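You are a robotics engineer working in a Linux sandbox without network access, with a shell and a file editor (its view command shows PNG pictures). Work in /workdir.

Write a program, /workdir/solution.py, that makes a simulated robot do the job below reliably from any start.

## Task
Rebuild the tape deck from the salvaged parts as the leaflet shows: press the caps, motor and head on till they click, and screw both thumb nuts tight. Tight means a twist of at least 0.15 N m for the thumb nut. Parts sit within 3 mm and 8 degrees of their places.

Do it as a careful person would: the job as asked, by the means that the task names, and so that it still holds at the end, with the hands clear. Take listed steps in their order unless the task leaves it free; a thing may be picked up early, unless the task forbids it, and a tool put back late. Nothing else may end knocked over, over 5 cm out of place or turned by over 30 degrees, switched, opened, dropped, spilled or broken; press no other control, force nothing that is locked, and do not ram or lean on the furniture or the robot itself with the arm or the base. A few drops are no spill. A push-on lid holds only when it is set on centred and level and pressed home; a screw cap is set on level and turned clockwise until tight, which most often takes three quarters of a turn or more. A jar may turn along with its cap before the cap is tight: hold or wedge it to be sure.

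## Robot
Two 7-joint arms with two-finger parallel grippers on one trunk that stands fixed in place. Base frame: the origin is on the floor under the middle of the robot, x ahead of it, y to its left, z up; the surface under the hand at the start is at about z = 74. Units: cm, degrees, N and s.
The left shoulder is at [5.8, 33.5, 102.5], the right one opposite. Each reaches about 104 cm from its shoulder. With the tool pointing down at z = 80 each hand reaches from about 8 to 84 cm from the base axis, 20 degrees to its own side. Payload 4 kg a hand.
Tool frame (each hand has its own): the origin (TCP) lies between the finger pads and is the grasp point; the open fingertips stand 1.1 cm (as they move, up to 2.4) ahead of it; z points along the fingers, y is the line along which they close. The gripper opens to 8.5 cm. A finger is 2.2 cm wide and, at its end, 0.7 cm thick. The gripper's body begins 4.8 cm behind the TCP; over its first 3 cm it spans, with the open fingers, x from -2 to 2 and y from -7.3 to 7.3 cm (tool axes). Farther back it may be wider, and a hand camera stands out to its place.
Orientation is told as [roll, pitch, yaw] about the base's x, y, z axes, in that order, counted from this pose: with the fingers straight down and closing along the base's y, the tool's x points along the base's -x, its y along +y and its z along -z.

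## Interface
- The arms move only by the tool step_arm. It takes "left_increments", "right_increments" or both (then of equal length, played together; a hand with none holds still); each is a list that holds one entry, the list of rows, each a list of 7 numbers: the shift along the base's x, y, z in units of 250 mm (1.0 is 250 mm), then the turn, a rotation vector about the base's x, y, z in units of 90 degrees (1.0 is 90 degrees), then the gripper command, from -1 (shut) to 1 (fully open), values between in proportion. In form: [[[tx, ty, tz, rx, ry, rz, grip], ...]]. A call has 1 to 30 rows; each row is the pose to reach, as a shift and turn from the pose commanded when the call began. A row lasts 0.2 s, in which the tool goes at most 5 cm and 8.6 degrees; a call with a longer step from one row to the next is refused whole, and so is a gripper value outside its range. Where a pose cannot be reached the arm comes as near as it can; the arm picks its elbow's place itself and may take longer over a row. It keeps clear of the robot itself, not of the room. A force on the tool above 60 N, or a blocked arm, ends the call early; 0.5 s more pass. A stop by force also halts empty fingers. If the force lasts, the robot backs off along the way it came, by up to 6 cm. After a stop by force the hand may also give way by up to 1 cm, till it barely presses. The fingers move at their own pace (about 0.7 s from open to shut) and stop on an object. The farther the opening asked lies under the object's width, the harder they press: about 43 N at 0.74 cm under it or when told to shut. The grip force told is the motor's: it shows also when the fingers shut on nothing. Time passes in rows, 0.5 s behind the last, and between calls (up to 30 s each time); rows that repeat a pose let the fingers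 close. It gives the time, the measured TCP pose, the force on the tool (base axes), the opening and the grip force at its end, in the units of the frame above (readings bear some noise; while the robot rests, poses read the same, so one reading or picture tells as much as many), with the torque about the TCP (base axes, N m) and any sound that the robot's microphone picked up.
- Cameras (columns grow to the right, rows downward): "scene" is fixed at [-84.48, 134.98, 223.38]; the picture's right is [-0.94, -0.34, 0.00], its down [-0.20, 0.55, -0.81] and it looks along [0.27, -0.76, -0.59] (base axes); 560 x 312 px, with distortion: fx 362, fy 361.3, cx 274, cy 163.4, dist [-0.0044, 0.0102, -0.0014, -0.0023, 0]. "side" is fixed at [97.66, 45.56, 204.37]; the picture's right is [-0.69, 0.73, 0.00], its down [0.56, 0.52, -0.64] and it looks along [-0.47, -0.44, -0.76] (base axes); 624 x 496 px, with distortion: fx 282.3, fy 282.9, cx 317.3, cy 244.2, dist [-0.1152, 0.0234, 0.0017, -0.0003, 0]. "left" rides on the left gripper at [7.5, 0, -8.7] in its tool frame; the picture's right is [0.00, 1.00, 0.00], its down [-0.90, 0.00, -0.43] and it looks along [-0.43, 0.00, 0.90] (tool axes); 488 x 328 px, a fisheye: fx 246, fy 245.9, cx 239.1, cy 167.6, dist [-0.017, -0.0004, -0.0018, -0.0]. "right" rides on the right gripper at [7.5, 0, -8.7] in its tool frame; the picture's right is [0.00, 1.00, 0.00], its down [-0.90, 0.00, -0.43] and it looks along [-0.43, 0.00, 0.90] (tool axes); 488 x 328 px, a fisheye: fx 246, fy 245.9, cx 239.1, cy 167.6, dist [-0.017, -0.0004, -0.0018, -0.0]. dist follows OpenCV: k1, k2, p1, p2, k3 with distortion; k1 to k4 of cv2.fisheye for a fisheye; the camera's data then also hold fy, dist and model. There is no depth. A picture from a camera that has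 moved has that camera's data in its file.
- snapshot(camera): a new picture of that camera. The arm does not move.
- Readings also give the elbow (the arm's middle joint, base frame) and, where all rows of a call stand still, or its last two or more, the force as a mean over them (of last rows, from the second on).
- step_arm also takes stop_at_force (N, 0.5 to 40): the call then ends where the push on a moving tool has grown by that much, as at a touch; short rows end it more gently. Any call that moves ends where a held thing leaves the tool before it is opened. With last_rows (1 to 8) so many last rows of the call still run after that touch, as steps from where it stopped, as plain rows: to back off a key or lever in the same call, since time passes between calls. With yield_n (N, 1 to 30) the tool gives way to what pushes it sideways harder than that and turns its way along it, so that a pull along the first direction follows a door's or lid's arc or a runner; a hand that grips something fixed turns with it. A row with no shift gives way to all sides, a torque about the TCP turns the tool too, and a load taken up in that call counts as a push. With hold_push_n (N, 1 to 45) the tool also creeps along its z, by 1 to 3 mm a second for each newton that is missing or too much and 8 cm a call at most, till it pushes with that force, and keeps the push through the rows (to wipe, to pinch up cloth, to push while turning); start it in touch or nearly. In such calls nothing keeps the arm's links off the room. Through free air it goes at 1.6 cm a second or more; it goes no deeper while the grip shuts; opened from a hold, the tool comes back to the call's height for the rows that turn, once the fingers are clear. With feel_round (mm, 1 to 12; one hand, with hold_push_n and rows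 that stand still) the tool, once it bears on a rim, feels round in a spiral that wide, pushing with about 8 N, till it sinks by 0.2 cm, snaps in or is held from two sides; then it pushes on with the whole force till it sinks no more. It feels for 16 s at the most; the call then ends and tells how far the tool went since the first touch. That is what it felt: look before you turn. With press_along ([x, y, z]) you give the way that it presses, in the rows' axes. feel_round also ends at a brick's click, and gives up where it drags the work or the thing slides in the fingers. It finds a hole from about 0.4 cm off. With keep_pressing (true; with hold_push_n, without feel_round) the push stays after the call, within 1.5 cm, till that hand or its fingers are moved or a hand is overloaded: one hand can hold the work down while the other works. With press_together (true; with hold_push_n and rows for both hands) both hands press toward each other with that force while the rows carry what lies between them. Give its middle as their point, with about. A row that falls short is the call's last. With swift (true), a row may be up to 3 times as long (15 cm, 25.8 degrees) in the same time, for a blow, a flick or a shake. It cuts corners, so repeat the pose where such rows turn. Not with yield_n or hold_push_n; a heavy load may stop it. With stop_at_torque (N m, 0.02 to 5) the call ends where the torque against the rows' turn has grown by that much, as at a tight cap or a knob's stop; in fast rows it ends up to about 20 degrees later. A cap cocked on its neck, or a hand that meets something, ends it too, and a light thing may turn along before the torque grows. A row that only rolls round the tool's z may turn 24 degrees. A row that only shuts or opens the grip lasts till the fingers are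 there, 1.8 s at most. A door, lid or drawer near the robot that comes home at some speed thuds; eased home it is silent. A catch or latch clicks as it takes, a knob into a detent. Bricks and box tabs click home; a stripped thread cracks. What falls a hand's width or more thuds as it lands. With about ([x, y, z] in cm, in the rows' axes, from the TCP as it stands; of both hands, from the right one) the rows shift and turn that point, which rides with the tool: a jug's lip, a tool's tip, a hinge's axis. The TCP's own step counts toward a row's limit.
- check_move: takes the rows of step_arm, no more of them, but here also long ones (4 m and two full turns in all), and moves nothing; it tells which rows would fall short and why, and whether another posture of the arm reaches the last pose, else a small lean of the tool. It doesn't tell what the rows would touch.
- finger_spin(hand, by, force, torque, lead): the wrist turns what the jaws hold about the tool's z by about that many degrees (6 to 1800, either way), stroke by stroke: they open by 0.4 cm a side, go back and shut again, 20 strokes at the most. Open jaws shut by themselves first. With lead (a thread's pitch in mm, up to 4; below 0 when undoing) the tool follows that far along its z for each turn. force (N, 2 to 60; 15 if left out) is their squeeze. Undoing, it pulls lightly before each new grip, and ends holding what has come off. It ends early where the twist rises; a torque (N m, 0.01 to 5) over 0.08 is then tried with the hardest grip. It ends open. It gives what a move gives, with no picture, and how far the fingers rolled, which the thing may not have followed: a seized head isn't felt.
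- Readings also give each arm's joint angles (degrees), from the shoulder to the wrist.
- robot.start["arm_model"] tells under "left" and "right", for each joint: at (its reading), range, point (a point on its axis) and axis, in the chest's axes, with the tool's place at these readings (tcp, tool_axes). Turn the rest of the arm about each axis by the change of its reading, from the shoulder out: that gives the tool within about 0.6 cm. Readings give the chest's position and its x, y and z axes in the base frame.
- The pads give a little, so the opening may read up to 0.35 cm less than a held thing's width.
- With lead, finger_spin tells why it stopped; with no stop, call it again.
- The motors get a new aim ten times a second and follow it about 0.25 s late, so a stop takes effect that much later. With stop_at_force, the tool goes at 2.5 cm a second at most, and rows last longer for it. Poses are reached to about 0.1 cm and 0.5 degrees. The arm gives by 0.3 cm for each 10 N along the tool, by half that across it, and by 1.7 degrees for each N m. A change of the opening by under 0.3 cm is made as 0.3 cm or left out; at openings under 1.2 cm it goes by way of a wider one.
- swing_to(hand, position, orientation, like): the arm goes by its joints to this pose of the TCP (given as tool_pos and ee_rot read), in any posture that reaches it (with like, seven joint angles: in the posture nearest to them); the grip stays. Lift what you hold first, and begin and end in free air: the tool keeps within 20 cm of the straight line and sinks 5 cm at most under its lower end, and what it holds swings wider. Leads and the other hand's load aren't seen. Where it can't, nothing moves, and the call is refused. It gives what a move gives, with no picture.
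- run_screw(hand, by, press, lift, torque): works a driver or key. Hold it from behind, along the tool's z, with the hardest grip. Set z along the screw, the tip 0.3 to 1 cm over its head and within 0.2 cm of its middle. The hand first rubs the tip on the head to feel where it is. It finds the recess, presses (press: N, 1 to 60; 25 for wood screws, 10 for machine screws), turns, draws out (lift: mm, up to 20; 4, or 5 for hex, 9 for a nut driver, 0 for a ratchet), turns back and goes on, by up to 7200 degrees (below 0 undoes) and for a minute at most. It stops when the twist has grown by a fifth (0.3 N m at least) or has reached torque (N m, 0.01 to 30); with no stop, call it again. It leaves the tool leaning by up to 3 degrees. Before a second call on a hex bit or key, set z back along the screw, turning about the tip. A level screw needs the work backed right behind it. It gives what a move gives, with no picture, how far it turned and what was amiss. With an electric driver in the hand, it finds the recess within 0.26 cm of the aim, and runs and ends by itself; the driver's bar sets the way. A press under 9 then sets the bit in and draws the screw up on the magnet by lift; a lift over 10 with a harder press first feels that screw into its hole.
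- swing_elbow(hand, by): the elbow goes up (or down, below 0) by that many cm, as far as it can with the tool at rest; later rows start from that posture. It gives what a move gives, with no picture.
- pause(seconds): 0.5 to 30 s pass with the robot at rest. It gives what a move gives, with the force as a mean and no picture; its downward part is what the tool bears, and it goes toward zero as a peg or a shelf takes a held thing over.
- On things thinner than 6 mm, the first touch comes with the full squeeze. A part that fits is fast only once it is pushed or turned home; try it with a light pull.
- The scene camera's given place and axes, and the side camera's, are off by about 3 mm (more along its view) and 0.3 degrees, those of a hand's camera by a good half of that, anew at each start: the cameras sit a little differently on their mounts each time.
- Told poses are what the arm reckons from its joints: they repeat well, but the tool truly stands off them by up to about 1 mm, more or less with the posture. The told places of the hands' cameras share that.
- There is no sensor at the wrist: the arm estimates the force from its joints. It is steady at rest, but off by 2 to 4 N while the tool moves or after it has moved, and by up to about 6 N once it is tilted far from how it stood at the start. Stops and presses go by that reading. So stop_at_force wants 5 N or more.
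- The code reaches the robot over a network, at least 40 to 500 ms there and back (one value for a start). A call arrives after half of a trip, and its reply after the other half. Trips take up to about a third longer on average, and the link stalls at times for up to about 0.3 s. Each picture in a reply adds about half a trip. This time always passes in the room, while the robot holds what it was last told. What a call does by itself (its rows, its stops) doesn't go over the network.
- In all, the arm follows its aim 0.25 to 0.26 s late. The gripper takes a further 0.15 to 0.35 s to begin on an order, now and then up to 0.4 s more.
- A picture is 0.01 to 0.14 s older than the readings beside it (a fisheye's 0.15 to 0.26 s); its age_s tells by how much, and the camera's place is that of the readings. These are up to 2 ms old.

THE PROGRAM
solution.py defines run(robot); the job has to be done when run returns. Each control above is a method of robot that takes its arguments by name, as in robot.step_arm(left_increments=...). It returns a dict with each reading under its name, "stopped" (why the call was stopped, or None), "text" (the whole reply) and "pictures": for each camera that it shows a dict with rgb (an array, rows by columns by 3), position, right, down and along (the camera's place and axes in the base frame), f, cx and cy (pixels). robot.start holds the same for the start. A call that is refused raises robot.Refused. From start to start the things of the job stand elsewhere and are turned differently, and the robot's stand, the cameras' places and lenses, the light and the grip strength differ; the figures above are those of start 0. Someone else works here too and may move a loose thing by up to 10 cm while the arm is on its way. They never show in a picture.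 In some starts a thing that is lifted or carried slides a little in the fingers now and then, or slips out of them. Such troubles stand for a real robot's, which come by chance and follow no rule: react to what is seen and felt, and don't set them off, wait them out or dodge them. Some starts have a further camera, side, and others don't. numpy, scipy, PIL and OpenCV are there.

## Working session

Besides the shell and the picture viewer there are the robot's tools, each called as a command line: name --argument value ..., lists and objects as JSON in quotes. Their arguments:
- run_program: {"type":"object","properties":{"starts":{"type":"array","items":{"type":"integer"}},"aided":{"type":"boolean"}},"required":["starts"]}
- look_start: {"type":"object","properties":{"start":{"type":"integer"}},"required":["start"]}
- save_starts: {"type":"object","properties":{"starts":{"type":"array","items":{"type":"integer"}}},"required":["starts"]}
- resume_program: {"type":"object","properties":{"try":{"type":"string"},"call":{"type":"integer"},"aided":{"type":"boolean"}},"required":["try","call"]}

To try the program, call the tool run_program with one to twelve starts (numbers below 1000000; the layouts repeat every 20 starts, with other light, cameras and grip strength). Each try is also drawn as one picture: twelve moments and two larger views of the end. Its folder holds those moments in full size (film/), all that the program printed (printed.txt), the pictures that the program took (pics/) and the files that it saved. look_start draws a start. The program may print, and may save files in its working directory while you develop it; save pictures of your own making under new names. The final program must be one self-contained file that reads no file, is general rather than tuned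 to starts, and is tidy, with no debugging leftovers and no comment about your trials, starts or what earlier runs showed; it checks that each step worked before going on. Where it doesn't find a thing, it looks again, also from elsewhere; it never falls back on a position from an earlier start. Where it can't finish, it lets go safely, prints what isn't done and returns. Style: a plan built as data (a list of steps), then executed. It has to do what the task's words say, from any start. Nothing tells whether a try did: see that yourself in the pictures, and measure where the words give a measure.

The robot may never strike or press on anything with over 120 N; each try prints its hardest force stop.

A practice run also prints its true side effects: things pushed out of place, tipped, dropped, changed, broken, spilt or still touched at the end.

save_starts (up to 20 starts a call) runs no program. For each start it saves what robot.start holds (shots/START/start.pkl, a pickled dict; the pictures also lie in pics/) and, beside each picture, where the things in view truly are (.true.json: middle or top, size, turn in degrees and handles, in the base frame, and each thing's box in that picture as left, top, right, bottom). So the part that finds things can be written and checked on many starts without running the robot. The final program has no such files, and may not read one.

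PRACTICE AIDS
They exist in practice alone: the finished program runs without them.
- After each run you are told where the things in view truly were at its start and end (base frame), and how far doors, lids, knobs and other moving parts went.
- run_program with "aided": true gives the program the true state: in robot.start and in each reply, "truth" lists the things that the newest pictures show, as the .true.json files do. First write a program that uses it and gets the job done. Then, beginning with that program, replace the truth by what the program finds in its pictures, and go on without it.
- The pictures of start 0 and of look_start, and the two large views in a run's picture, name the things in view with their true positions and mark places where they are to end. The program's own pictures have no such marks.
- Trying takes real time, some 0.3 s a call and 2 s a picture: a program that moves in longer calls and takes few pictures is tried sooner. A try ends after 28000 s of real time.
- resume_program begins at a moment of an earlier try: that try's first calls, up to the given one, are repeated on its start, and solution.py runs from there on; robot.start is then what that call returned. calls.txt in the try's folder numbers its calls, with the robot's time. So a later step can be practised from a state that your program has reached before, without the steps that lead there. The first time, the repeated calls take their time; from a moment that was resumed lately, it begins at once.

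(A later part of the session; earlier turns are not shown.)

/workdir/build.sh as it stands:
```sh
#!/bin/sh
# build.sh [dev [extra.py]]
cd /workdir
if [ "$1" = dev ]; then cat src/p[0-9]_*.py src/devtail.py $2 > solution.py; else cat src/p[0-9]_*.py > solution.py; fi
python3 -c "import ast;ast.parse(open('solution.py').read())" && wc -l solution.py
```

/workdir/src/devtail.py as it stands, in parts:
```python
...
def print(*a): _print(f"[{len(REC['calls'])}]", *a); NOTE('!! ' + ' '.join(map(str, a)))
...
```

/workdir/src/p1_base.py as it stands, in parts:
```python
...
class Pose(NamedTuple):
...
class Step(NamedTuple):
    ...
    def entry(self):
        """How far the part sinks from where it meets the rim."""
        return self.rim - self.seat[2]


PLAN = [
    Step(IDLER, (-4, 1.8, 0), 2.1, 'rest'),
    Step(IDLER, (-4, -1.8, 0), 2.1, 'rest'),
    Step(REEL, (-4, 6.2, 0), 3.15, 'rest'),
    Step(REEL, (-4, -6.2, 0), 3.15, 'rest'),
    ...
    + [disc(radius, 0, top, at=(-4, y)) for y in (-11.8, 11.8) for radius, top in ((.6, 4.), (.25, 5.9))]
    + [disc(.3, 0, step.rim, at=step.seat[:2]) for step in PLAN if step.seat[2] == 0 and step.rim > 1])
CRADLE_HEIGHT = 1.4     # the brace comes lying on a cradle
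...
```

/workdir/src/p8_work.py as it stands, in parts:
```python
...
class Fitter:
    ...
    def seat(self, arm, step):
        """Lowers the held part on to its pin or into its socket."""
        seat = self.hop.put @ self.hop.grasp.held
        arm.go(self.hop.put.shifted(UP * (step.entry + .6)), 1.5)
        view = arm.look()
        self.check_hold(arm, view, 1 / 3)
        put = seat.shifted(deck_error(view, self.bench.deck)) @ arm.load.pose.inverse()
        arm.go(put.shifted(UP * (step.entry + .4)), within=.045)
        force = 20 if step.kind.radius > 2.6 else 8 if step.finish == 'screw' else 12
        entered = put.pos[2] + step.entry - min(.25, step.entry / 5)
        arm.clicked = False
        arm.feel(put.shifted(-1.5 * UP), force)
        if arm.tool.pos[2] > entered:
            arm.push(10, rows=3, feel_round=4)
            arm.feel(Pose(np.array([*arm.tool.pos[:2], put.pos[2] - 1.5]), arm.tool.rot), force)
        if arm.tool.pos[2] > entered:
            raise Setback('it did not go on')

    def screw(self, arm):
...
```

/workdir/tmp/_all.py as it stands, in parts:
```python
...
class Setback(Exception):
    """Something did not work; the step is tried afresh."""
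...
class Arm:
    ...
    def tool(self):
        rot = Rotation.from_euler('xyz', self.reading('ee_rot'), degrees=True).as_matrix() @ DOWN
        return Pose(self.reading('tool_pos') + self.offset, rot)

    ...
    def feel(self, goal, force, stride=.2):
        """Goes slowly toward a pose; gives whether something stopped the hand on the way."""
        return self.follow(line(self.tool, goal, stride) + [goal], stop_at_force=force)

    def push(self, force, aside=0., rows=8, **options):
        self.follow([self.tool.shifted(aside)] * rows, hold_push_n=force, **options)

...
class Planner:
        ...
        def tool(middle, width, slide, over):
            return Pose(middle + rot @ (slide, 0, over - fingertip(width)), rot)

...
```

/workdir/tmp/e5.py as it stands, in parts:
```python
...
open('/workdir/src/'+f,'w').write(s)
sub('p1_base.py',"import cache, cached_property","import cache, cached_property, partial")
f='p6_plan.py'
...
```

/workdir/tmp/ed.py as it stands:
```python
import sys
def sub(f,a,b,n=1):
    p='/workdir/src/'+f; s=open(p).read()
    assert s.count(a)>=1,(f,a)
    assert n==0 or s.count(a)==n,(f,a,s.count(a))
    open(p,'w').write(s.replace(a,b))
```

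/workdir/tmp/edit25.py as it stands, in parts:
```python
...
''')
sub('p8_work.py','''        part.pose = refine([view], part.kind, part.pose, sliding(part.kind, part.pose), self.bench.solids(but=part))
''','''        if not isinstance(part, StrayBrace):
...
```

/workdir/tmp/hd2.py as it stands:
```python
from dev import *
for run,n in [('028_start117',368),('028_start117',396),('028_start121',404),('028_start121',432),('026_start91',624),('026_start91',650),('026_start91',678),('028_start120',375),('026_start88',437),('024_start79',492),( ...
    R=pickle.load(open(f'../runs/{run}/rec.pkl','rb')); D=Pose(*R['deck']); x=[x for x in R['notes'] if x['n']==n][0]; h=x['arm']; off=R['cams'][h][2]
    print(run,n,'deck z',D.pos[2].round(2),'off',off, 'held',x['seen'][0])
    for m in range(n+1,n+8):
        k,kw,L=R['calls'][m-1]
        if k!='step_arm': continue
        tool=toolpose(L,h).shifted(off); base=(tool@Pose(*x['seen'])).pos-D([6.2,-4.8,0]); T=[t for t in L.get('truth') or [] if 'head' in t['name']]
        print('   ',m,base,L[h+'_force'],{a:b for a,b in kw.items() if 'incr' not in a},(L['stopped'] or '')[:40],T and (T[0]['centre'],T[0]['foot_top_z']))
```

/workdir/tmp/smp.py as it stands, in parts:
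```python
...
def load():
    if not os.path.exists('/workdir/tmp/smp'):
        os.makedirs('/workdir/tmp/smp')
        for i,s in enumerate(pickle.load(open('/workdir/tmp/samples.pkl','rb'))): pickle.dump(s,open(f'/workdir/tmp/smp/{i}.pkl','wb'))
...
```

```bash
cd /workdir && cat src/p6_plan.py; cat tmp/leaf.py
```

```text
# ---------------------------------------------------------------- planning a move of a part

class Grasp(NamedTuple):
    arm: Arm
    tool: Pose
    tilt: float
    held: Pose              # the part in the tool frame
    width: float
    opening: float

    @property
    def stand_off(self):
        """From where the hand looks at the part before it goes in."""
        return backed(self.tool, 6)

    @property
    def upright(self):
        """The hand's tilt at which the part would stand upright."""
        return np.degrees(np.arctan2(self.held.rot[0, 2], -self.held.rot[2, 2]))


class Hop(NamedTuple):
    """A part's way from where it lies to its seat or, if not final, to a better place on the bench."""
    grasp: Grasp
    route: list
    put: Pose
    final: bool


RELEASE = .9            # how much wider than a part the jaws open to let go of it


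def cheapest_first(options, surcharge):
    """Yields (cost, option) by rising cost; the surcharge, None to refuse, is worked out on demand."""
    heap = [(cost, number, False, option) for number, (cost, option) in enumerate(options)]
    heapify(heap)
    while heap:
        cost, number, priced, option = heappop(heap)
        if priced:
            yield cost, option
        elif (extra := surcharge(option)) is not None:
            heappush(heap, (cost + extra, number, True, option))


def strain(arm, tool):
    """The cost of an arm's posture at a pose; None if out of reach or near the trunk or the other arm."""
    wrist = backed(tool, arm.chain.hand).pos
    keeps_off = min(arm.side * tool.pos[1], arm.side * wrist[1]) > -25 and wrist[0] > 16
    angles = arm.chain.posture(tool) if keeps_off else None
    if angles is None:
        return None
    ease = min(arm.chain.slack(angles), 2 * (abs(angles[5]) - 17))
    return max(0, 30 - ease) / 30 + max(0, 10 - arm.side * tool.pos[1]) / 60


def load_skin(kind, held):
    return held(np.concatenate([solid.skin(.6) for solid in kind.solids]))


class Planner:
    TILTS = (-35, 68)       # the hand's tilts between which it clears the bench

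    def __init__(self, arms, bench):
        self.arms, self.bench = arms, bench
        self.failed = []                    # grasps that led to a setback
        self.margin, self.berth = 0., 1.    # by which the hand is to clear all things, and tall ones further

    def mistrust(self, arm, part, rot):
        return 1.5 * sum(grasp.arm is arm and angle(grasp.tool.rot, rot) < 40
                         and apart(grasp.tool(grasp.held.pos), part.pose.pos) < 2 for grasp in self.failed)

    def arrival(self, grasp):
        """Where the hand ends its swing before it comes down to a grasp."""
        return self.bench.lifted(grasp.stand_off, hand_skin(0, WIDE)).shifted(UP / 2)

    def tightness(self, tool, openings, solids):
        """The cost of the hand's nearness to things on its way in to a pose, or None if it would touch."""
        shape = hand_skin(*openings)
        if self.bench.gaps([tool], shape, solids, self.berth)[0] < self.margin:
            return None
        pins = tool.inverse()([solid.pose(UP * solid.half[2]) for solid in solids if solid.half[0] < .7])
        if any(solid.distance(pins).min() < .6 for solid in finger_solids(openings[1])[4:] + BODY + [WRIST]):
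            return None
        gap = self.bench.gaps([backed(tool, by) for by in (.6, 2.5, 5)], shape, solids, self.berth).min()
        return 2 * max(0, .7 - gap) if gap > self.margin + .09 else None

    @staticmethod
    def holds(part, rot):
        """Yields (cost, width, tool pose) for the ways in which the pads can cover enough of a part."""
        def tool(middle, width, slide, over):
            return Pose(middle + rot @ (slide, 0, over - fingertip(width)), rot)

        axis, slides = part.pose.rot[:, 2] @ rot, (0, -.35, .35, -.7, .7)
        if abs(axis[1]) > .9:                       # end to end
            for over, slide in product((.8, .55, .3), slides):
                yield 1.5 + 1.5 * abs(slide) - over, part.kind.length, tool(part.middle, part.kind.length, slide, over)
            return
        for width, low, high in part.grips if abs(axis[1]) < .3 else ():
            stretch = np.linspace(low - high, high - low, 21)[:, None] / 2 * axis
            stands = part.kind is BRACE or axis[2] < -.99 and not part.astray
            deepest = (high - low) / 2 - .25 if stands else 1.
            shifts = product([0], range(-10, 11, 2)) if isinstance(part, StrayBrace) else product(slides, [0])
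            for over, (slide, along) in product(deepest - .25 * np.arange(6), shifts):
                covered = (high - low) * np.mean((np.abs(stretch[:, 0] - slide) < 1) & (stretch[:, 2] < over - .1))
                if covered > .42:
                    yield (1.5 * abs(slide) + max(0, 1.5 - covered) + (deepest - over + abs(along)) / 5, width,
                           tool(part.pose([along, 0, (low + high) / 2]), width, slide, over))

    def grasps(self, part, arms, tilts, yaw_step):
        """Yields (cost, grasp), the best for each attitude of each hand."""
        others, heading, best = self.bench.solids(but=part), bearing(part.pose.rot[:, 1]) - 90, {}

        def tightness(grasp):
            flanges = [solid for solid in part.solids
                       if solid.half[1] > grasp.width / 2 + .1 and grasp.width != part.kind.length]
            return self.tightness(grasp.tool, (grasp.width, grasp.opening), others + flanges)

        def surcharge(way):
            arm, yaw, tilt = way
            options = [(cost + (1.5 - spare) / 2,
                        Grasp(arm, tool, tilt, tool.inverse() @ part.pose, width, width + spare))
                       for cost, width, tool in self.holds(part, attitude(yaw, tilt)) for spare in (1.5, .9)]
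            if options and strain(arm, options[0][1].tool) is not None:
                for cost, grasp in islice(cheapest_first(options, tightness), 1):
                    best[way], strains = grasp, (strain(arm, grasp.tool), strain(arm, self.arrival(grasp)))
                    return None if None in strains else cost + strains[0]
            return None

        ways = [(abs(tilt) / 45 + arm.effort(attitude(yaw, tilt)) + self.mistrust(arm, part, attitude(yaw, tilt)),
                 (arm, yaw, tilt)) for arm, yaw, tilt in product(arms, heading + np.arange(0, 360, yaw_step), tilts)]
        return ((cost, best[way]) for cost, way in cheapest_first(ways, surcharge))

    def puts(self, part, grasp, options):
        """Yields (cost, tool pose) for those of the options where the hand can let go."""
        others, openings = self.bench.solids(but=part), (grasp.width, grasp.width + RELEASE)

        def surcharge(tool):
            cost = strain(grasp.arm, tool)
            if cost is None or strain(grasp.arm, self.bench.lifted(backed(tool, 4), hand_skin(*openings))) is None:
                return None
            tightness = self.tightness(tool, openings, others)
            return None if tightness is None else cost + tightness

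        return cheapest_first([(cost + angle(grasp.tool.rot, tool.rot) / 250, tool) for cost, tool in options],
                              surcharge)

    def route(self, part, grasp, put, hover):
        """The lowest clear way up, across and down to a pose that hovers over the put, or None."""
        shape, above = np.r_[hand_skin(grasp.width), load_skin(part.kind, grasp.held)], put.shifted(UP * hover)
        others, chain = self.bench.solids(but=part), grasp.arm.chain
        needed = min(.9, *self.bench.gaps([end.shifted(12 * UP) for end in (grasp.tool, above)], shape, others)) - .05
        for height in max(grasp.tool.pos[2] + 2, above.pos[2]) + np.array([0, 1.5, 3, 5, 7, 10]):
            start, end = (tool.shifted(UP * (height - tool.pos[2])) for tool in (grasp.tool, above))
            if self.bench.gaps([start] + line(start, end, 1.), shape, others).min() > needed:
                stops = [self.arrival(grasp), grasp.stand_off, grasp.tool, start, end, put, backed(put, 4)]
                path = [pose for a, b in zip(stops, stops[1:]) for pose in line(a, b)]
                return [start, end] if chain.trace(chain.posture(stops[0]), path) else None
        return None

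    def best_hop(self, part, grasps, options, step=None, useful=lambda pose: True):
        """The cheapest way to carry a part to one of the options: to a step's seat, or else to the bench."""
        best, lowest = None, np.inf
        hover = step.entry + .6 if step else 1.
        for cost, grasp in islice(grasps, 40):
            if cost > lowest - .5:
                break
            for more, put in islice(self.puts(part, grasp, options(grasp)), 20):
                if cost + more > lowest:
                    break
                route = self.route(part, grasp, put, hover)
                if route and useful(put @ grasp.held):
                    best, lowest = Hop(grasp, route, put, step is not None), cost + more
            if best and not step:
                break
        return best

    def seat_poses(self, step):
        return [self.bench.deck @ Pose(np.array(step.seat, float), turn(UP, spin))
                for spin in range(90, 450, step.kind.symmetry)]

    def seaters(self, step):
        """The arms that reach a step's seat."""
        over = self.seat_poses(step)[0].pos + UP * (step.entry + 5)
        return [arm for arm in self.arms if strain(arm, Pose(over, attitude(arm.side * 90))) is not None]

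    def places(self, part, step, room_wanted):
        """Free spots on the bench, well apart, as (cost, spot); those near the part and its seat are cheap."""
        seat, seaters, places = self.seat_poses(step)[0].pos, self.seaters(step), []
        for spot, room in zip(*self.bench.free_spots(part)):
            reaching = [arm for arm in self.arms if arm.side * spot[1] > -18
                        and 33 < np.linalg.norm(arm.chain.wrist(Pose(spot + 6 * UP, DOWN))) < 68]
            if reaching and self.bench.map.at(self.bench.map.room, spot) > 9:
                handy = any(arm in seaters for arm in reaching)
                places.append((apart(spot, part.middle) / 30 + apart(spot, seat) / 60
                               + max(0, room_wanted - room) / 4 + 2 * (not handy), spot))
        chosen = []
        for cost, spot in sorted(places, key=lambda place: place[0]):
            if len(chosen) < 30 and all(apart(spot, other) > 4.5 for _, other in chosen):
                chosen.append((cost, spot))
        return chosen

    @staticmethod
    def put_downs(part, grasp, tilt, places, yaw_step):
        """(cost, tool pose) for each way to set a held part down at these places with this tilt."""
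        load, middle, found = load_skin(part.kind, grasp.held), grasp.held(UP * part.kind.length / 2), []
        for yaw in bearing(grasp.tool.rot[:, 1]) - 90 + np.arange(0, 360, yaw_step):
            rot = attitude(yaw, tilt)
            lowest = min((load @ rot[2]).min(), (hand_skin(grasp.width) @ rot[2]).min() - .2)
            drop = (load @ rot[2]).min() - lowest
            offset = -rot @ middle * (1, 1, 0) - lowest * UP
            found += [(cost + 3 * drop, Pose(spot + offset, rot)) for cost, spot in places if drop < 1]
        return found

    def final_hop(self, part, step):
        def options(grasp):
            return [(0, seat @ grasp.held.inverse()) for seat in self.seat_poses(step)]

        return self.best_hop(part, self.grasps(part, self.seaters(step), [0], part.kind.symmetry), options, step)

    def righting_hop(self, part, step):
        """A move that stands a part up, or turns it half way if it is upside down."""
        places = self.places(part, step, 5)

        def options(grasp):
            tilt = np.clip(grasp.upright, *self.TILTS)
            lean = abs(grasp.upright - tilt)
            if lean > max(8, part.lean - 85):
                return []
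            return [(cost + lean / 15, put) for cost, put in self.put_downs(part, grasp, tilt, places, 20)]

        yaw_step = 180 if part.lean < 179 else part.kind.symmetry
        return self.best_hop(part, self.grasps(part, self.arms, (-30, 60, -25, 65, -35, 55), yaw_step), options)

    def advance(self, part, step):
        return self.final_hop(part, step) if part.lean < 1 else self.righting_hop(part, step)

    def shifting_hop(self, part, step):
        """A move that takes a part, as it lies, to a place from where it can go on."""
        places, lying, here = self.places(part, step, 5 if part.lean < 1 else 10), part.lean % 180 > 1, part.pose

        def useful(pose):
            part.pose = pose
            onward = self.advance(part, step)
            part.pose = here
            return onward is not None

        def options(grasp):
            return self.put_downs(part, grasp, grasp.tilt, places, 60 if lying else 30)

        grasps = self.grasps(part, self.arms, (0, 15, 30, 45, -15, -30), 90 if lying else part.kind.symmetry)
        return self.best_hop(part, grasps, options, useful=useful)

    def rescue_hop(self, part, step):
        """A move that takes a part off what it has fallen on, and stands it up if that is easy."""
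        places = self.places(part, step, 8)

        def options(grasp):
            tilt = np.clip(grasp.upright, *self.TILTS)
            return self.put_downs(part, grasp, tilt if abs(tilt - grasp.upright) < 12 else grasp.tilt, places, 30)

        grasps = self.grasps(part, self.arms, (0, 15, -15, 30, -30, 45), max(15, part.kind.symmetry))
        return self.best_hop(part, grasps, options)

    def next_hop(self, part, step):
        for self.margin, self.berth in ((.16, 1.), (0., 1.), (0., .3)):
            for way in (self.rescue_hop,) if part.astray else (self.advance, self.shifting_hop):
                if hop := way(part, step):
                    return hop
        return None

    def drag(self, part):
        """(arm, tool pose, shift) to draw a part into the open with the fingertips on its top, or None."""
        bench, others = self.bench, self.bench.solids(but=part)
        skin = np.concatenate([solid.skin(.6) for solid in part.solids])
        top = skin[skin[:, 2] > skin[:, 2].max() - .1].mean(0)

        def crowding(shift):
            path = skin + np.linspace(shift / 8, shift, 8)[:, None]
            gaps = np.min([solid.distance(path) for solid in others] + [bench.map.at(bench.map.inland, path)], -1)
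            return np.exp(-1.5 * gaps).sum()

        shifts = sorted((3.2 * turn(UP, heading)[:, 0] for heading in range(0, 360, 15)), key=crowding)
        for lead, tilt, shift, yaw, arm in product((-1, 0, 1), (0, 20, -20, 35), shifts[:6], (0, 180, 90, 270),
                                                   self.arms):
            tool = backed(Pose(top + lead * shift / 6, attitude(bearing(shift) + yaw, tilt)), fingertip(0))
            if all(strain(arm, pose) is not None and self.tightness(pose, (0, 0), others) is not None
                   for pose in [tool, bench.lifted(tool, hand_skin(0))] + line(tool, tool.shifted(shift), .8)):
                return arm, tool, shift
        return None
from dev import *
def setup(run,upto):
    r=Rec(run); B=r.bench(); arms=list(r.arms.values()); P=Planner(arms,B)
    for st in PLAN[:upto]: B.fixed=placed(st.kind.solids,P.seat_poses(st)[0])+B.fixed
    return r,B,P
if __name__=='__main__':
    r,B,P=setup('028_start115',17)
    print(B.deck.pos)
    for y in (-30,-25,-20,-10,0,10,20):
        xs=np.arange(62,80,.25); room=B.map.at(B.map.room,np.c_[xs,xs*0+y,xs*0]); print(y,xs[room==0][:1])
    for h in range(0,360,45):
        part=Part(NUT,resting(NUT,np.array([71.,-20,0]),B.level,h+17,90),0,examined=True); B.parts=[part]
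        t=time.time(); hop=P.next_hop(part,PLAN[17]); d=P.drag(part)
        print(h,hop is not None,d and (d[0].name,d[1].pos,d[2]),B.map.at(B.map.room,part.middle),round(time.time()-t,1))
```

```bash
cd /workdir/tmp && python3 - <<'E'
import pickle,glob,re,collections
C=collections.Counter()
for f in sorted(glob.glob('../runs/02[4-8]_*/rec.pkl')):
    try: R=pickle.load(open(f,'rb'))
    except Exception as e: print(f,e); continue
    tr=open(f.replace('rec.pkl','trace.txt')).read().split('\n')
    for n,(k,kw,L) in enumerate(R['calls']):
        if 'feel_round' in kw:
            nxt=[l for l in tr if l and l.split()[0].isdigit() and n+1<int(l.split()[0])<=n+3 and ('seated' in l or '!!' in l)]
            kind=[x['kind'] for x in R['notes'] if x['n']<=n][-1]
            print(f.split('/')[2],n+1,kind,'|',(L['stopped'] or '')[:170],'|',nxt[:1])
E
```

```text
024_start76 1084 audio head | stopped in row 3 (left hand): it sank and bears again, or is held from two sides; the commanded pose is now the measured one | ['1085    seated d=[-0.07  0.    0.42] F=[-0.3  1.4  0.2] ']
024_start78 335 motor | stopped in row 3 (left hand): it sank and bears again, or is held from two sides; the commanded pose is now the measured one | ['336    seated d=[-0.12  0.18  0.14] F=[-0.2 -0.8  1.8] ']
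024_start79 316 motor | stopped in row 3 (left hand): it sank and bears again, or is held from two sides; the commanded pose is now the measured one | ['317    seated d=[-0.05 -0.09  0.16] F=[-0.6  1.7  2.2] ']
024_start80 258 motor | stopped in row 3 (left hand): it sank and bears again, or is held from two sides; the commanded pose is now the measured one | ['259    seated d=[-0.08  0.01  0.12] F=[-1.4  0.5  1.9] ']
024_start81 392 motor | stopped in row 3 (left hand): it sank and bears again, or is held from two sides; the commanded pose is now the measured one | ['393    seated d=[-0.28  0.17  0.17] F=[-0.7 -0.3  2.5] ']
024_start82 551 motor | stopped in row 3 (left hand): it sank and bears again, or is held from two sides; the commanded pose is now the measured one | ['552    seated d=[-0.03 -0.12  0.12] F=[-2.   0.4 -1.4] ']
024_start83 560 motor | stopped in row 3 (left hand): it sank and bears again, or is held from two sides; the commanded pose is now the measured one | ['561    seated d=[-0.19  0.15 -0.  ] F=[ 0.6  0.1 -1.5] snap']
026_start85 552 motor | stopped in row 3 (left hand): it sank and bears again, or is held from two sides; the commanded pose is now the measured one | ['553    seated d=[-0.2   0.06  0.12] F=[ 0.2 -1.3  1.9] ']
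026_start86 577 audio head | stopped in row 3 (right hand): it sank and bears again, or is held from two sides; the commanded pose is now the measured one | ['578    seated d=[-0.32 -0.17  0.51] F=[ 1.4  2.1 -0.4] ']
026_start87 537 reel cap | stopped in row 3 (right hand): it sank and bears again, or is held from two sides; the commanded pose is now the measured one | ['538    seated d=[ 0.53  0.54 -0.1 ] F=[-1.3  1.3  0.7] ']
026_start87 2057 thumb nut | stopped in row 3 (right hand): it sank and bears again, or is held from two sides; the commanded pose is now the measured one | ['2058    seated d=[-0.02  0.01  0.52] F=[-1.8 -0.1 -0.4] ']
026_start88 328 motor | stopped in row 3 (left hand): it sank and bears again, or is held from two sides; the commanded pose is now the measured one | ['329    seated d=[-0.09 -0.09  0.26] F=[-1.2 -0.6  1.4] ']
026_start89 647 motor | stopped in row 3 (left hand): it sank and bears again, or is held from two sides; the commanded pose is now the measured one | ['648    seated d=[-0.19  0.03  0.19] F=[-2.3  1.1  1.8] ']
026_start89 770 audio head |  | ['771    seated d=[0.02 0.03 0.42] F=[-1.  -1.1  2.5] ']
026_start90 336 motor | stopped in row 3 (left hand): it sank and bears again, or is held from two sides; the commanded pose is now the measured one | ['337    seated d=[ 0.03 -0.01 -0.06] F=[ 2.2  0.  -2.7] snap']
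026_start90 573 audio head |  | ['574    seated d=[-0.02 -0.28  0.36] F=[ 2.6 -0.6 -0.3] ']
026_start91 358 motor | stopped in row 3 (left hand): it sank and bears again, or is held from two sides; the commanded pose is now the measured one | ['359    seated d=[ 0.16 -0.11  0.1 ] F=[ 0.9  1.3 -0.3] ']
026_start91 628 audio head | stopped in row 3 (right hand): it sank and bears again, or is held from two sides; the commanded pose is now the measured one | ['629 !! audio head: it did not go on']
026_start91 656 audio head | stopped in row 3 (right hand): it sank and bears again, or is held from two sides; the commanded pose is now the measured one | ['657 !! audio head: it did not go on']
026_start91 684 audio head | stopped in row 3 (right hand): it sank and bears again, or is held from two sides; the commanded pose is now the measured one | ['685 !! audio head: it did not go on']
026_start91 726 audio head |  | ['727    seated d=[-0.15 -0.07  0.49] F=[0.3 0.3 0.4] ']
028_start115 320 motor | stopped in row 3 (left hand): it sank and bears again, or is held from two sides; the commanded pose is now the measured one | ['321    seated d=[-0.28  0.01  0.2 ] F=[1.  1.6 2.5] ']
028_start115 460 audio head |  | ['461 !! audio head: it did not go on']
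028_start117 374 audio head | stopped in row 3 (right hand): it sank and bears again, or is held from two sides; the commanded pose is now the measured one | ['375 !! audio head: it did not go on']
028_start117 402 audio head |  | ['403    seated d=[-0.26  0.02  0.46] F=[ 0.4  2.4 -0.5] ']
028_start120 269 motor | stopped in row 3 (left hand): it sank and bears again, or is held from two sides; the commanded pose is now the measured one | ['270    seated d=[ 0.17 -0.    0.09] F=[-0.2  0.5  3.1] ']
028_start120 381 audio head | stopped in row 3 (right hand): it sank and bears again, or is held from two sides; the commanded pose is now the measured one | ['382    seated d=[-0.27 -0.23  0.6 ] F=[0.  0.9 0.6] ']
028_start121 410 audio head | stopped in row 3 (right hand): it sank and bears again, or is held from two sides; the commanded pose is now the measured one | ['411 !! audio head: it did not go on']
028_start121 438 audio head |  | ['439    seated d=[-0.05 -0.06  0.49] F=[-1.5  1.3  0.9] ']
```

```bash
cd /workdir/tmp && python3 hd2.py | cut -c1-220
```

```text
028_start117 368 deck z 76.6 off [ 0.15 -0.01 -0.03] held [-0.01  0.11  3.45]
    369 [-0.02  0.02  1.07] [-2.0, 1.0, -2.1] {}  ([58.2, -9.8, 79.0], [77.7, 80.3])
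    370 [-0.01  0.04  1.08] [-0.5, 1.3, -2.1] {}  ([58.2, -9.8, 79.0], [77.7, 80.3])
    371 [0.01 0.   1.07] [-2.0, 0.8, -1.3] {}  ([58.2, -9.8, 79.0], [77.7, 80.3])
    372 [ 0.   -0.02  1.08] [-2.4, 1.6, -3.1] {}  ([58.2, -9.9, 79.0], [77.7, 80.3])
    373 [-0.01  0.07  0.61] [-2.1, 1.4, 0.6] {'stop_at_force': 12} stopped in row 7 (right hand): the force ([58.2, -9.8, 78.5], [77.2, 79.8])
    374 [-0.04  0.05  0.59] [-1.5, 1.1, -1.6] {'hold_push_n': 10, 'feel_round': 4} stopped in row 3 (right hand): it sank a ([58.2, -9.8, 78.5], [77.2, 79.8])
    375 [-0.04  0.05  0.6 ] [-2.3, 1.0, -1.1] {'stop_at_force': 12} stopped in row 5 (right hand): the force ([58.2, -9.8, 78.5], [77.2, 79.8])
028_start117 396 deck z 76.6 off [ 0.15 -0.01 -0.03] held [-0.02  0.09  3.47]
    397 [0.03 0.04 1.13] [-1.8, -0.2, -2.2] {}  ([58.3, -9.8, 79.0], [77.7, 80.3])
    398 [-0.03  0.01  1.08] [-1.4, 0.7, -2.9] {}  ([58.3, -9.8, 79.0], [77.7, 80.3])
    399 [-0.02  0.07  1.08] [-0.5, 1.7, -1.6] {}  ([58.3, -9.7, 79.0], [77.7, 80.3])
    400 [-0.04 -0.02  1.11] [-3.2, 1.0, -1.0] {}  ([58.3, -9.8, 79.0], [77.7, 80.3])
    401 [-0.09  0.01  0.6 ] [-4.7, 0.4, 0.2] {'stop_at_force': 12} stopped in row 8 (right hand): the force ([58.2, -9.8, 78.5], [77.2, 79.8])
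    402 [-0.09  0.02  0.52] [0.2, 2.0, 5.7] {'hold_push_n': 10, 'feel_round': 4}  ([58.1, -9.8, 78.4], [77.1, 79.8])
    403 [-0.11  0.02  0.41] [0.4, 2.4, -0.5] {'stop_at_force': 12} stopped in row 6 (right hand): the force ([58.1, -9.8, 78.3], [77.0, 79.7])
028_start121 404 deck z 76.62 off [ 0.05 -0.09 -0.01] held [0.   0.17 3.44]
    405 [0.02 0.08 1.06] [0.6, -0.1, 0.8] {}  ([53.3, 0.3, 79.0], [77.7, 80.3])
    406 [-0.    0.07  1.05] [1.2, 0.1, 0.5] {}  ([53.2, 0.3, 79.0], [77.6, 80.3])
    407 [-0.   -0.02  1.15] [0.5, 0.5, 0.2] {}  ([53.2, 0.3, 79.1], [77.7, 80.4])
    408 [-0.01  0.13  1.05] [0.4, 0.7, -0.4] {}  ([53.2, 0.4, 79.0], [77.7, 80.3])
    409 [-0.04 -0.02  0.75] [-1.2, -2.9, 2.8] {'stop_at_force': 12} stopped in row 7 (right hand): the force ([53.2, 0.2, 78.7], [77.4, 80.0])
    410 [-0.04 -0.05  0.58] [0.9, -0.6, 0.0] {'hold_push_n': 10, 'feel_round': 4} stopped in row 3 (right hand): it sank a ([53.2, 0.2, 78.5], [77.1, 79.8])
    411 [-0.04 -0.05  0.59] [0.9, -0.2, 0.1] {'stop_at_force': 12} stopped in row 5 (right hand): the force ([53.2, 0.2, 78.5], [77.1, 79.8])
028_start121 432 deck z 76.62 off [ 0.05 -0.09 -0.01] held [-0.01  0.01  3.37]
    433 [-0.04 -0.03  1.07] [-0.6, 0.8, 0.6] {}  ([53.2, 0.2, 79.0], [77.6, 80.3])
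    434 [ 0.05 -0.04  1.05] [-0.4, 0.6, 0.0] {}  ([53.3, 0.2, 78.9], [77.6, 80.3])
    435 [-0.1   0.06  1.16] [0.6, 0.6, -0.4] {}  ([53.2, 0.3, 79.0], [77.7, 80.3])
    436 [ 0.07 -0.01  1.12] [1.2, -0.1, -0.8] {}  ([53.3, 0.3, 79.0], [77.7, 80.3])
    437 [-0.05 -0.05  0.76] [-2.0, -0.5, 2.2] {'stop_at_force': 12} stopped in row 8 (right hand): the force ([53.2, 0.2, 78.6], [77.3, 79.9])
    438 [-0.08 -0.06  0.52] [-3.0, 0.7, 3.9] {'hold_push_n': 10, 'feel_round': 4}  ([53.2, 0.2, 78.4], [77.1, 79.7])
    439 [-0.07 -0.06  0.54] [-1.5, 1.3, 0.9] {'stop_at_force': 12} stopped in row 5 (right hand): the force ([53.2, 0.2, 78.4], [77.1, 79.8])
026_start91 624 deck z 76.57 off [-0.07 -0.07 -0.03] held [-0.01  0.02  3.4 ]
    625 [ 0.   -0.02  1.06] [0.3, 0.7, 0.3] {}  ([63.2, 0.3, 79.0], [77.6, 80.3])
    626 [ 0.01 -0.04  1.13] [0.0, -0.5, 0.4] {}  ([63.2, 0.3, 79.0], [77.7, 80.3])
    627 [-0.05 -0.09  0.61] [0.2, 0.5, 2.1] {'stop_at_force': 12} stopped in row 9 (right hand): the force ([63.2, 0.2, 78.5], [77.2, 79.8])
    628 [-0.02 -0.11  0.56] [0.3, 0.3, 1.8] {'hold_push_n': 10, 'feel_round': 4} stopped in row 3 (right hand): it sank a ([63.2, 0.2, 78.5], [77.1, 79.8])
    629 [-0.02 -0.1   0.58] [0.6, -0.5, 1.4] {'stop_at_force': 12} stopped in row 6 (right hand): the force ([63.2, 0.2, 78.5], [77.1, 79.8])
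    630 [-0.03 -0.1   0.58] [0.5, -0.2, 1.4] {}  ([63.2, 0.2, 78.5], [77.1, 79.8])
    631 [ 0.02 -0.11  4.27] [0.1, 0.8, 0.0] {}  ([63.2, 0.1, 82.2], [80.8, 83.5])
026_start91 650 deck z 76.57 off [-0.07 -0.07 -0.03] held [-0.02 -0.18  3.45]
    651 [0.04 0.03 1.15] [0.1, -0.3, 0.1] {}  ([63.4, 0.2, 79.0], [77.7, 80.4])
    652 [-0.06  0.07  1.01] [0.1, -0.4, -0.2] {}  ([63.3, 0.3, 78.9], [77.6, 80.2])
    653 [-0.07  0.07  1.13] [-0.3, -0.3, 0.5] {}  ([63.3, 0.3, 79.0], [77.7, 80.3])
    654 [-0.01 -0.08  1.14] [-0.3, 1.3, 0.4] {}  ([63.3, 0.2, 79.0], [77.7, 80.3])
    655 [-0.14 -0.04  0.64] [-0.1, 0.0, 1.1] {'stop_at_force': 12} stopped in row 8 (right hand): the force ([63.2, 0.2, 78.5], [77.2, 79.8])
    656 [-0.14 -0.01  0.59] [-0.3, 0.4, 0.9] {'hold_push_n': 10, 'feel_round': 4} stopped in row 3 (right hand): it sank a ([63.2, 0.2, 78.5], [77.1, 79.8])
    657 [-0.14 -0.    0.61] [0.2, 0.0, 1.3] {'stop_at_force': 12} stopped in row 6 (right hand): the force ([63.2, 0.2, 78.5], [77.1, 79.9])
026_start91 678 deck z 76.57 off [-0.07 -0.07 -0.03] held [-0.   0.   3.4]
    679 [ 0.03 -0.    1.11] [-0.6, -0.4, 2.2] {}  ([63.3, 0.2, 79.0], [77.7, 80.3])
    680 [0.04 0.01 1.13] [-0.4, 0.0, 2.5] {}  ([63.3, 0.2, 79.0], [77.7, 80.3])
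    681 [-0.1  -0.01  1.1 ] [-0.1, 0.7, 0.9] {}  ([63.1, 0.2, 79.0], [77.7, 80.3])
    682 [-0.01 -0.05  1.08] [-0.2, 0.7, -0.4] {}  ([63.2, 0.1, 79.0], [77.7, 80.3])
    683 [-0.04  0.    0.6 ] [0.1, 0.2, 2.5] {'stop_at_force': 12} stopped in row 8 (right hand): the force ([63.2, 0.2, 78.5], [77.2, 79.8])
    684 [-0.03  0.02  0.62] [0.0, 0.9, 1.4] {'hold_push_n': 10, 'feel_round': 4} stopped in row 3 (right hand): it sank a ([63.2, 0.2, 78.5], [77.2, 79.8])
    685 [-0.03  0.02  0.61] [-0.8, 0.5, 2.3] {'stop_at_force': 12} stopped in row 6 (right hand): the force ([63.2, 0.2, 78.5], [77.2, 79.8])
028_start120 375 deck z 76.61 off [-0.12 -0.04 -0.  ] held [0.06 0.09 3.48]
    376 [-0.03  0.    1.13] [1.9, 1.9, -1.7] {}  ([68.2, 0.3, 79.0], [77.7, 80.3])
    377 [ 0.04 -0.08  1.13] [0.4, 1.2, -2.2] {}  ([68.2, 0.2, 79.0], [77.7, 80.3])
    378 [-0.06  0.03  1.08] [-1.5, 2.6, -1.1] {}  ([68.2, 0.3, 79.0], [77.7, 80.3])
    379 [ 0.02 -0.06  1.07] [-1.8, 2.0, -1.4] {}  ([68.3, 0.2, 79.0], [77.7, 80.3])
    380 [-0.   -0.05  0.57] [-1.8, 1.8, -0.7] {'stop_at_force': 12} stopped in row 9 (right hand): the force ([68.2, 0.2, 78.5], [77.2, 79.8])
    381 [-0.01 -0.09  0.53] [-0.2, 1.2, 0.8] {'hold_push_n': 10, 'feel_round': 4} stopped in row 3 (right hand): it sank a ([68.1, 0.2, 78.4], [77.1, 79.8])
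    382 [-0.01 -0.09  0.55] [0.0, 0.9, 0.6] {'stop_at_force': 12} stopped in row 6 (right hand): the force ([68.1, 0.2, 78.5], [77.1, 79.8])
026_start88 437 deck z 76.59 off [0.02 0.11 0.06] held [-0.01 -0.09  3.47]
    438 [-0.04  0.03  1.14] [1.7, -1.4, 1.5] {}  ([63.2, -9.9, 79.1], [77.8, 80.4])
    439 [-0.02  0.11  0.38] [2.0, -0.8, 0.8] {'stop_at_force': 12} stopped in row 9 (right hand): the force ([63.2, -9.8, 78.3], [77.0, 79.6])
    440 [-0.    0.1   0.41] [0.6, -0.8, 2.7] {}  ([63.2, -9.8, 78.3], [77.0, 79.6])
    441 [0.03 0.11 2.57] [0.3, -2.1, 2.9] {}  ([63.2, -9.8, 78.3], [77.0, 79.6])
    442 [0.03 0.1  2.56] [0.3, -2.2, 2.9] {}  ([63.2, -9.8, 78.3], [77.0, 79.6])
    443 [0.03 0.1  2.56] [-0.6, -2.4, 4.4] {}  ([63.2, -9.8, 78.3], [77.0, 79.6])
    444 [-0.05  0.03  1.92] [-0.1, 0.3, 2.6] {'stop_at_force': 7} stopped in row 12 (right hand): the forc ([63.3, -9.8, 78.3], [76.9, 79.6])
024_start79 492 deck z 76.59 off [-0.06  0.1  -0.  ] held [-0.01  0.1   3.45]
    493 [-0.05  0.03  1.11] [1.7, 1.2, 0.4] {}  ([58.2, -9.7, 79.0], [77.7, 80.3])
    494 [ 0.04 -0.02  1.14] [0.2, 0.1, -0.2] {}  ([58.3, -9.7, 79.0], [77.7, 80.3])
    495 [ 0.01 -0.02  1.12] [0.5, 0.1, -0.2] {}  ([58.3, -9.7, 79.0], [77.7, 80.3])
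    496 [-0.02 -0.07  0.35] [0.3, 0.7, 0.1] {'stop_at_force': 12} stopped in row 9 (right hand): the force ([58.2, -9.8, 78.3], [77.0, 79.6])
    497 [-0.07 -0.01  0.4 ] [-0.6, 0.1, 0.4] {}  ([58.2, -9.8, 78.3], [77.0, 79.6])
    498 [0.03 0.05 2.56] [0.3, 1.7, -0.7] {}  ([58.2, -9.8, 78.3], [77.0, 79.6])
    499 [0.03 0.05 2.56] [0.2, 1.8, -0.6] {}  ([58.2, -9.8, 78.3], [77.0, 79.6])
026_start90 567 deck z 76.53 off [ 0.11 -0.09  0.05] held [ 0.04 -0.09  3.45]
    568 [0.07 0.03 1.08] [-0.6, -0.2, -2.0] {}  ([68.3, 0.4, 79.0], [77.7, 80.3])
    569 [-0.06 -0.08  1.09] [-0.6, 0.2, -2.0] {}  ([68.2, 0.3, 79.0], [77.7, 80.3])
    570 [0.09 0.02 1.13] [-0.2, 0.6, -2.1] {}  ([68.3, 0.4, 79.0], [77.7, 80.3])
    571 [-0.05 -0.02  1.13] [0.2, 0.5, -2.0] {}  ([68.1, 0.3, 79.0], [77.7, 80.3])
    572 [ 0.   -0.13  0.58] [-1.5, -0.4, -1.4] {'stop_at_force': 12} stopped in row 8 (right hand): the force ([68.2, 0.2, 78.5], [77.2, 79.8])
    573 [ 0.01 -0.14  0.5 ] [-1.5, -3.7, 11.1] {'hold_push_n': 10, 'feel_round': 4}  ([68.2, 0.2, 78.4], [77.1, 79.8])
    574 [-0.01 -0.12  0.33] [2.6, -0.6, -0.3] {'stop_at_force': 12} stopped in row 7 (right hand): the force ([68.2, 0.2, 78.2], [76.9, 79.6])
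026_start86 571 deck z 76.61 off [-0.03  0.11  0.01] held [-0.01  0.12  3.41]
    572 [-0.02 -0.03  1.18] [-0.1, 1.8, -0.9] {}  ([68.2, -4.8, 79.1], [77.8, 80.4])
    573 [0.04 0.01 1.05] [-0.7, 1.2, -1.0] {}  ([68.3, -4.7, 78.9], [77.6, 80.3])
    574 [0.01 0.07 1.13] [-0.2, 1.3, -0.2] {}  ([68.2, -4.7, 79.0], [77.7, 80.4])
    575 [-0.04 -0.06  1.06] [0.6, 2.0, -0.6] {}  ([68.2, -4.8, 79.0], [77.7, 80.3])
    576 [-0.04 -0.05  0.63] [0.3, -0.1, 2.7] {'stop_at_force': 12} stopped in row 7 (right hand): the force ([68.2, -4.8, 78.5], [77.2, 79.8])
    577 [-0.06 -0.05  0.52] [0.9, 1.6, -0.7] {'hold_push_n': 10, 'feel_round': 4} stopped in row 3 (right hand): it sank a ([68.1, -4.8, 78.4], [77.1, 79.8])
    578 [-0.06 -0.05  0.53] [1.4, 2.1, -0.4] {'stop_at_force': 12} stopped in row 6 (right hand): the force ([68.1, -4.8, 78.4], [77.1, 79.8])
```

```bash
cd /workdir/tmp && python3 - <<'E'
from ed import sub
sub('p8_work.py','''        entered = put.pos[2] + step.entry - min(.25, step.entry / 5)
''','''        rim, bite = put.pos[2] + step.entry, min(.25, step.entry / 5)
''')
sub('p8_work.py','''        if arm.tool.pos[2] > entered:
            arm.push(10, rows=3, feel_round=4)
            arm.feel(Pose(np.array([*arm.tool.pos[:2], put.pos[2] - 1.5]), arm.tool.rot), force)
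        if arm.tool.pos[2] > entered:
            raise Setback('it did not go on')
''','''        if arm.tool.pos[2] > rim - bite:
            arm.push(10, rows=3, feel_round=4)
            arm.feel(Pose(np.array([*arm.tool.pos[:2], put.pos[2] - 1.5]), arm.tool.rot), force)
            if arm.tool.pos[2] > rim - (bite if step.on_pin else .04):
                raise Setback('it did not go on')
''')
sub('p1_base.py','''        return self.rim - self.seat[2]
''','''        return self.rim - self.seat[2]

    @property
    def on_pin(self):
        """Whether the part goes on a pin, as against into a shallow socket."""
        return self.rim > 1
''')
sub('p1_base.py','if step.seat[2] == 0 and step.rim > 1])','if step.seat[2] == 0 and step.on_pin])')
E
cd /workdir; cat src/p5_bench.py; ./build.sh dev
```

```text
# ---------------------------------------------------------------- what is where

class Bench:
    """The bench's map, the chassis with what has been fitted, and the loose parts."""
    TALL = 27.          # nothing is taken to stand higher above the bench
    RANGE = 67.         # parts are sought this far round the chassis
    RAKE = .4           # the leaflet, behind the chassis, leans back by at least this much

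    def __init__(self):
        self.level = 74.
        self.map = BenchMap()
        self.deck = None
        self.fixed = []                     # solids of the chassis and its fitted parts
        self.cradle = []
        self.parts = []
        self.wanted = [step.kind for step in PLAN]
        self.fallen = set()                 # names of the kinds that may lie any way up
        self.lost = {}                      # where a part of each kind was last missed
        self.familiar = []                  # where things lay before the last setback

    @property
    def low(self):
        """The height at which a hand clears the chassis and all parts, a fallen brace included."""
        return 14. if BRACE in self.wanted and self.has_fallen(BRACE) else 10.2

    def of_kind(self, kind):
        return [part for part in self.parts if part.kind is kind]

    def has_fallen(self, kind):
        return kind.name in self.fallen

    def well_seen(self, kind):
        """The parts of a kind that are placed well enough to go for."""
        return [part for part in self.of_kind(kind)
                if (part.examined if self.has_fallen(kind) else part.seen_from < 75)]

    def suspects(self, kind):
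        """What may be a fallen part of a kind: things that look like one, then what is new near its fall."""
        new = [part for part in self.parts if kind.name in self.lost and apart(part.middle, self.lost[kind.name]) < 25
               and all(apart(part.middle, place) > 1.5 for place in self.familiar)]
        new = sorted((part for part in new if BRACE not in (kind, part.kind)), key=lambda part: -part.kind.radius)
        return [part for part in self.of_kind(kind) + new if not part.examined]

    def miss(self, part):
        self.lost[part.kind.name] = part.middle

    def unsettle(self):
        """After a setback, nothing that had fallen is taken to lie as it did."""
        for part in self.parts:
            part.examined = False
            if part.astray:
                self.miss(part)
        self.parts = [part for part in self.parts if not part.astray]
        self.familiar = [part.middle for part in self.parts]

    def forget(self, point, radius, sought):
        """Takes what lies near a point off the list and gives it; other kinds stay if they were examined."""
        near = [part for part in self.parts if part.kind is not BRACE and apart(part.middle, point) < radius
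                and (part.kind is sought or not part.examined)]
        self.parts = [part for part in self.parts if part not in near]
        return near

    def solids(self, but=None):
        loose = [solid for part in self.parts if part is not but for solid in part.solids]
        return [solid for solid in self.fixed + self.cradle + loose if solid.side != 'hole']

    def gaps(self, tools, shape, solids, berth=1.):
        """For each tool pose, how far a shape that rides on it keeps from everything, up to 1 cm.

        The berth is a further distance to be kept from tall things, whose shapes are not known.
        """
        points = np.array([tool(shape) for tool in tools])
        height = points[..., 2] - self.level
        room = self.map.at(self.map.room, points)
        if self.deck and room.min() < 2:
            raked = self.map.at(self.map.room, points - self.RAKE * height[..., None] * self.deck.rot[:, 0])
            room = np.maximum(room, raked * (np.abs(self.deck.inverse()(points)[..., 1]) < 33))
        gaps = np.minimum(np.minimum(height, np.maximum(room, height - self.TALL) - berth), 1.)
        low = height < self.low
        if low.any():
            points, nearest = points[low], gaps[low]
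            least, most = points.min(0), points.max(0)
            for solid in solids:
                reach = np.abs(solid.pose.rot) @ solid.half + 1
                if (solid.pose.pos + reach > least).all() and (solid.pose.pos - reach < most).all():
                    near = points[:, 2] < solid.pose.pos[2] + reach[2]
                    nearest[near] = np.minimum(nearest[near], solid.distance(points[near]))
            gaps[low] = nearest
        return gaps.min(-1)

    def lifted(self, tool, shape):
        """The pose, raised till the shape is above all low things."""
        return tool.shifted(UP * max(self.level + self.low - tool(shape)[:, 2].min(), 0))

    def free_spots(self, part):
        """Places on the bare bench, each with the room that the part would have there."""
        spots = (lattice(30, 50, 2.5) + (*self.deck.pos[:2], self.level)).reshape(-1, 3)
        room = np.min([solid.distance(spots + .7 * UP) for solid in self.solids(but=part)]
                      + [self.map.at(self.map.inland, spots) - 2], axis=0)
        room -= np.hypot(*part.kind.solids[0].half[:2]) if part.kind is BRACE else part.kind.radius
        return spots[room > 2], room[room > 2]

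    def open_ground(self, view):
        """The pixels of a view that look down on the bench, past the chassis and all tall things."""
        every = np.s_[:, :]
        usable = view.clear & (view.rays()[..., 2] < -.45) & ~grow(view.outline(self.fixed), 2)
        for height in np.arange(4, min(self.TALL, view.eye[2] - self.level), 4):
            usable &= self.map.at(self.map.room, view.on_level(every, self.level + height)) > 0
        ground = view.on_level(every, self.level)
        return (usable & (self.map.at(self.map.inland, ground) > .3)
                & (np.linalg.norm(ground - self.deck.pos, axis=-1) < self.RANGE))

    def discount(self, view, earlier, kind):
        """Counts as bare what is in order in a view of the chassis; gives the pixels that could tell a part."""
        fits, known = material_fits(view.tone), self.solids()
        sought = kind_fit(fits, kind)
        covered, expected = np.zeros_like(view.clear), np.zeros_like(sought)
        for name in materials(known):
            mask = grow(view.outline([solid for solid in known if name in (solid.side, solid.end)]), 2)
            covered, expected = covered | mask, np.maximum(expected, fits[name] * mask)
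        view.bare = view.bare | np.where(covered, expected > sought + .2, view.same_as(earlier, self.deck.pos[2]))
        return view.clear & (view.bare | ~covered | (sought > 3 * expected + .1))

    def locate(self, sought, kinds, point, views, deck_sights):
        """Lists and gives the part of one of some kinds that best explains close views of a spot, if any."""
        solids, levels = self.solids(), [self.level] + [self.deck.pos[2]] * bool(deck_sights)
        close = [(view, view.clear & ~grow(view.outline(solids), 2)
                  & (self.map.at(self.map.inland, view.on_level(np.s_[:, :], self.level)) > 0)) for view in views]
        if close and not deck_sights:
            point = likeliest(close, sought, np.concatenate(
                [lattice(2.4, 2.4, .3) + (*point[:2], self.level + z) for z in np.arange(.6, 3, .4)]))
        _, part = max((Locator([*deck_sights, *close], kind, point, solids).best(levels, self.has_fallen(kind))
                       for kind in kinds), key=lambda pair: pair[0])
        if part is None or self.map.at(self.map.room, part.middle) == 0:
            return None
        self.forget(part.middle, part.kind.radius + .5, part.kind)
        self.parts.append(part)
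        return part

    def observe(self, view, afresh=None):
        """Brings the list of loose parts up to date with a view."""
        usable, trusted = self.open_ground(view), []
        for part in list(self.parts):
            mask = view.outline(part.solids)
            shown = (mask & usable).sum() / max(mask.sum(), 1)
            distance = np.linalg.norm(part.middle - view.eye) / max(shown, .1) ** 2
            if shown > .4 and view.bare[mask & usable].mean() > .7:
                self.parts.remove(part)
                self.miss(part)
            elif part.examined or part is not afresh and distance > min(.8 * part.seen_from, 50):
                trusted.append(part)
        if BRACE in self.wanted and not any(part.kind is BRACE for part in trusted):
            self.find_brace(view, usable)
        known = [solid for part in trusted + self.of_kind(BRACE) if part in self.parts for solid in part.solids]
        self.explain_blobs(view, usable & ~grow(view.outline(known + self.cradle), 3))

    def find_brace(self, view, usable):
        """Looks for the brace on its cradle and, if it shows elsewhere, on the bench."""
        brace = find_brace(view, usable, self.level + CRADLE_HEIGHT)
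        if brace and (not self.cradle or apart(brace.middle, self.cradle[-1].pose.pos) < 2):
            self.cradle = placed(CRADLE, brace.pose)
        elif brace and any(brace.solids[0].distance(rest.pose.pos + UP) > 1 for rest in self.cradle):
            brace = find_brace(view, usable, self.level)
        if brace:
            self.parts = [part for part in self.parts if part.kind is not BRACE
                          and brace.solids[0].distance(part.middle) > 1.5] + [brace]

    def explain_blobs(self, view, usable):
        kinds = [kind for kind in KINDS if kind in self.wanted and kind is not BRACE]
        stuff = shrink(grow(usable & ~view.bare, 1), 1)
        for _ in range(30):
            depth = cv2.distanceTransform((stuff & usable).astype(np.uint8), cv2.DIST_L2, 3)
            pixel = peak(blur(depth, 1))
            centre = view.on_level(pixel, self.level + 1)
            radius = depth[pixel] * np.linalg.norm(centre - view.eye) / view.camera.focal[0]
            if depth[pixel] < 2.5:
                break
            stuff &= cv2.circle(np.ones_like(depth), (int(pixel[1]), int(pixel[0])), int(1.5 * depth[pixel]), 0, -1) > 0
            if radius < .4:
                continue
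            part = identify(view, usable, centre, self.level, kinds, self.fallen)
            if part:
                usable = usable & ~grow(view.outline(part.solids), 3)
            else:
                thing = Kind('thing', (disc(radius, 0, 2.4),), (), 2.4)
                part = Part(thing, Pose(np.array([*centre[:2], self.level])))
            same = [old for old in self.parts if old.kind is not BRACE
                    and apart(old.middle, part.middle) < .8 * (old.kind.radius + part.kind.radius)]
            if part.kind.grips or not any(old.kind.grips for old in same):
                self.parts = [old for old in self.parts if old not in same] + [part]
2286 solution.py
```

```bash
cd /workdir; ls runs/027_start115 runs/027_start115/film; cat runs/027_start115/printed.txt; cd tmp; python3 leaf.py
```

```text
runs/027_start115:
calls.txt
film
film.png
pics
printed.txt
solution.py

runs/027_start115/film:
00_0s.png
01_45s.png
02_94s.png
03_151s.png
04_220s.png
05_306s.png
06_480s.png
07_666s.png
08_869s.png
09_1017s.png
10_1192s.png
11_1443s.png
idler gear: the fingers did not close on it
idler gear: it is not where it was
thumb nut: it slipped out of the fingers
Stopped at the thumb nut: no hand can take it
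Not done: thumb nut
[52.04 -5.13 76.61]
-30 [70.25]
-25 [71.25]
-20 [72.25]
-10 [74.5]
0 [76.5]
10 []
20 []
0 False ('right', array([ 71.65, -20.1 ,  78.92]), array([-3.09,  0.83,  0.  ])) 1.25 2.4
45 True ('right', array([ 71.58, -20.01,  78.92]), array([-3.09,  0.83,  0.  ])) 1.25 3.8
90 False ('right', array([ 71.49, -19.86,  78.92]), array([-3.2,  0. ,  0. ])) 1.25 5.8
135 True ('right', array([ 70.67, -19.73,  78.77]), array([-2.26,  2.26,  0.  ])) 1.25 6.1
180 True ('right', array([ 71.32, -20.31,  78.92]), array([-2.77,  1.6 ,  0.  ])) 1.25 7.3
225 True ('right', array([ 71.47, -20.13,  78.92]), array([-3.2,  0. ,  0. ])) 1.25 4.1
270 True ('right', array([ 71.58, -20.14,  78.92]), array([-3.2,  0. ,  0. ])) 1.25 5.2
315 True ('right', array([ 71.64, -20.21,  78.92]), array([-3.09,  0.83,  0.  ])) 1.25 8.7
```

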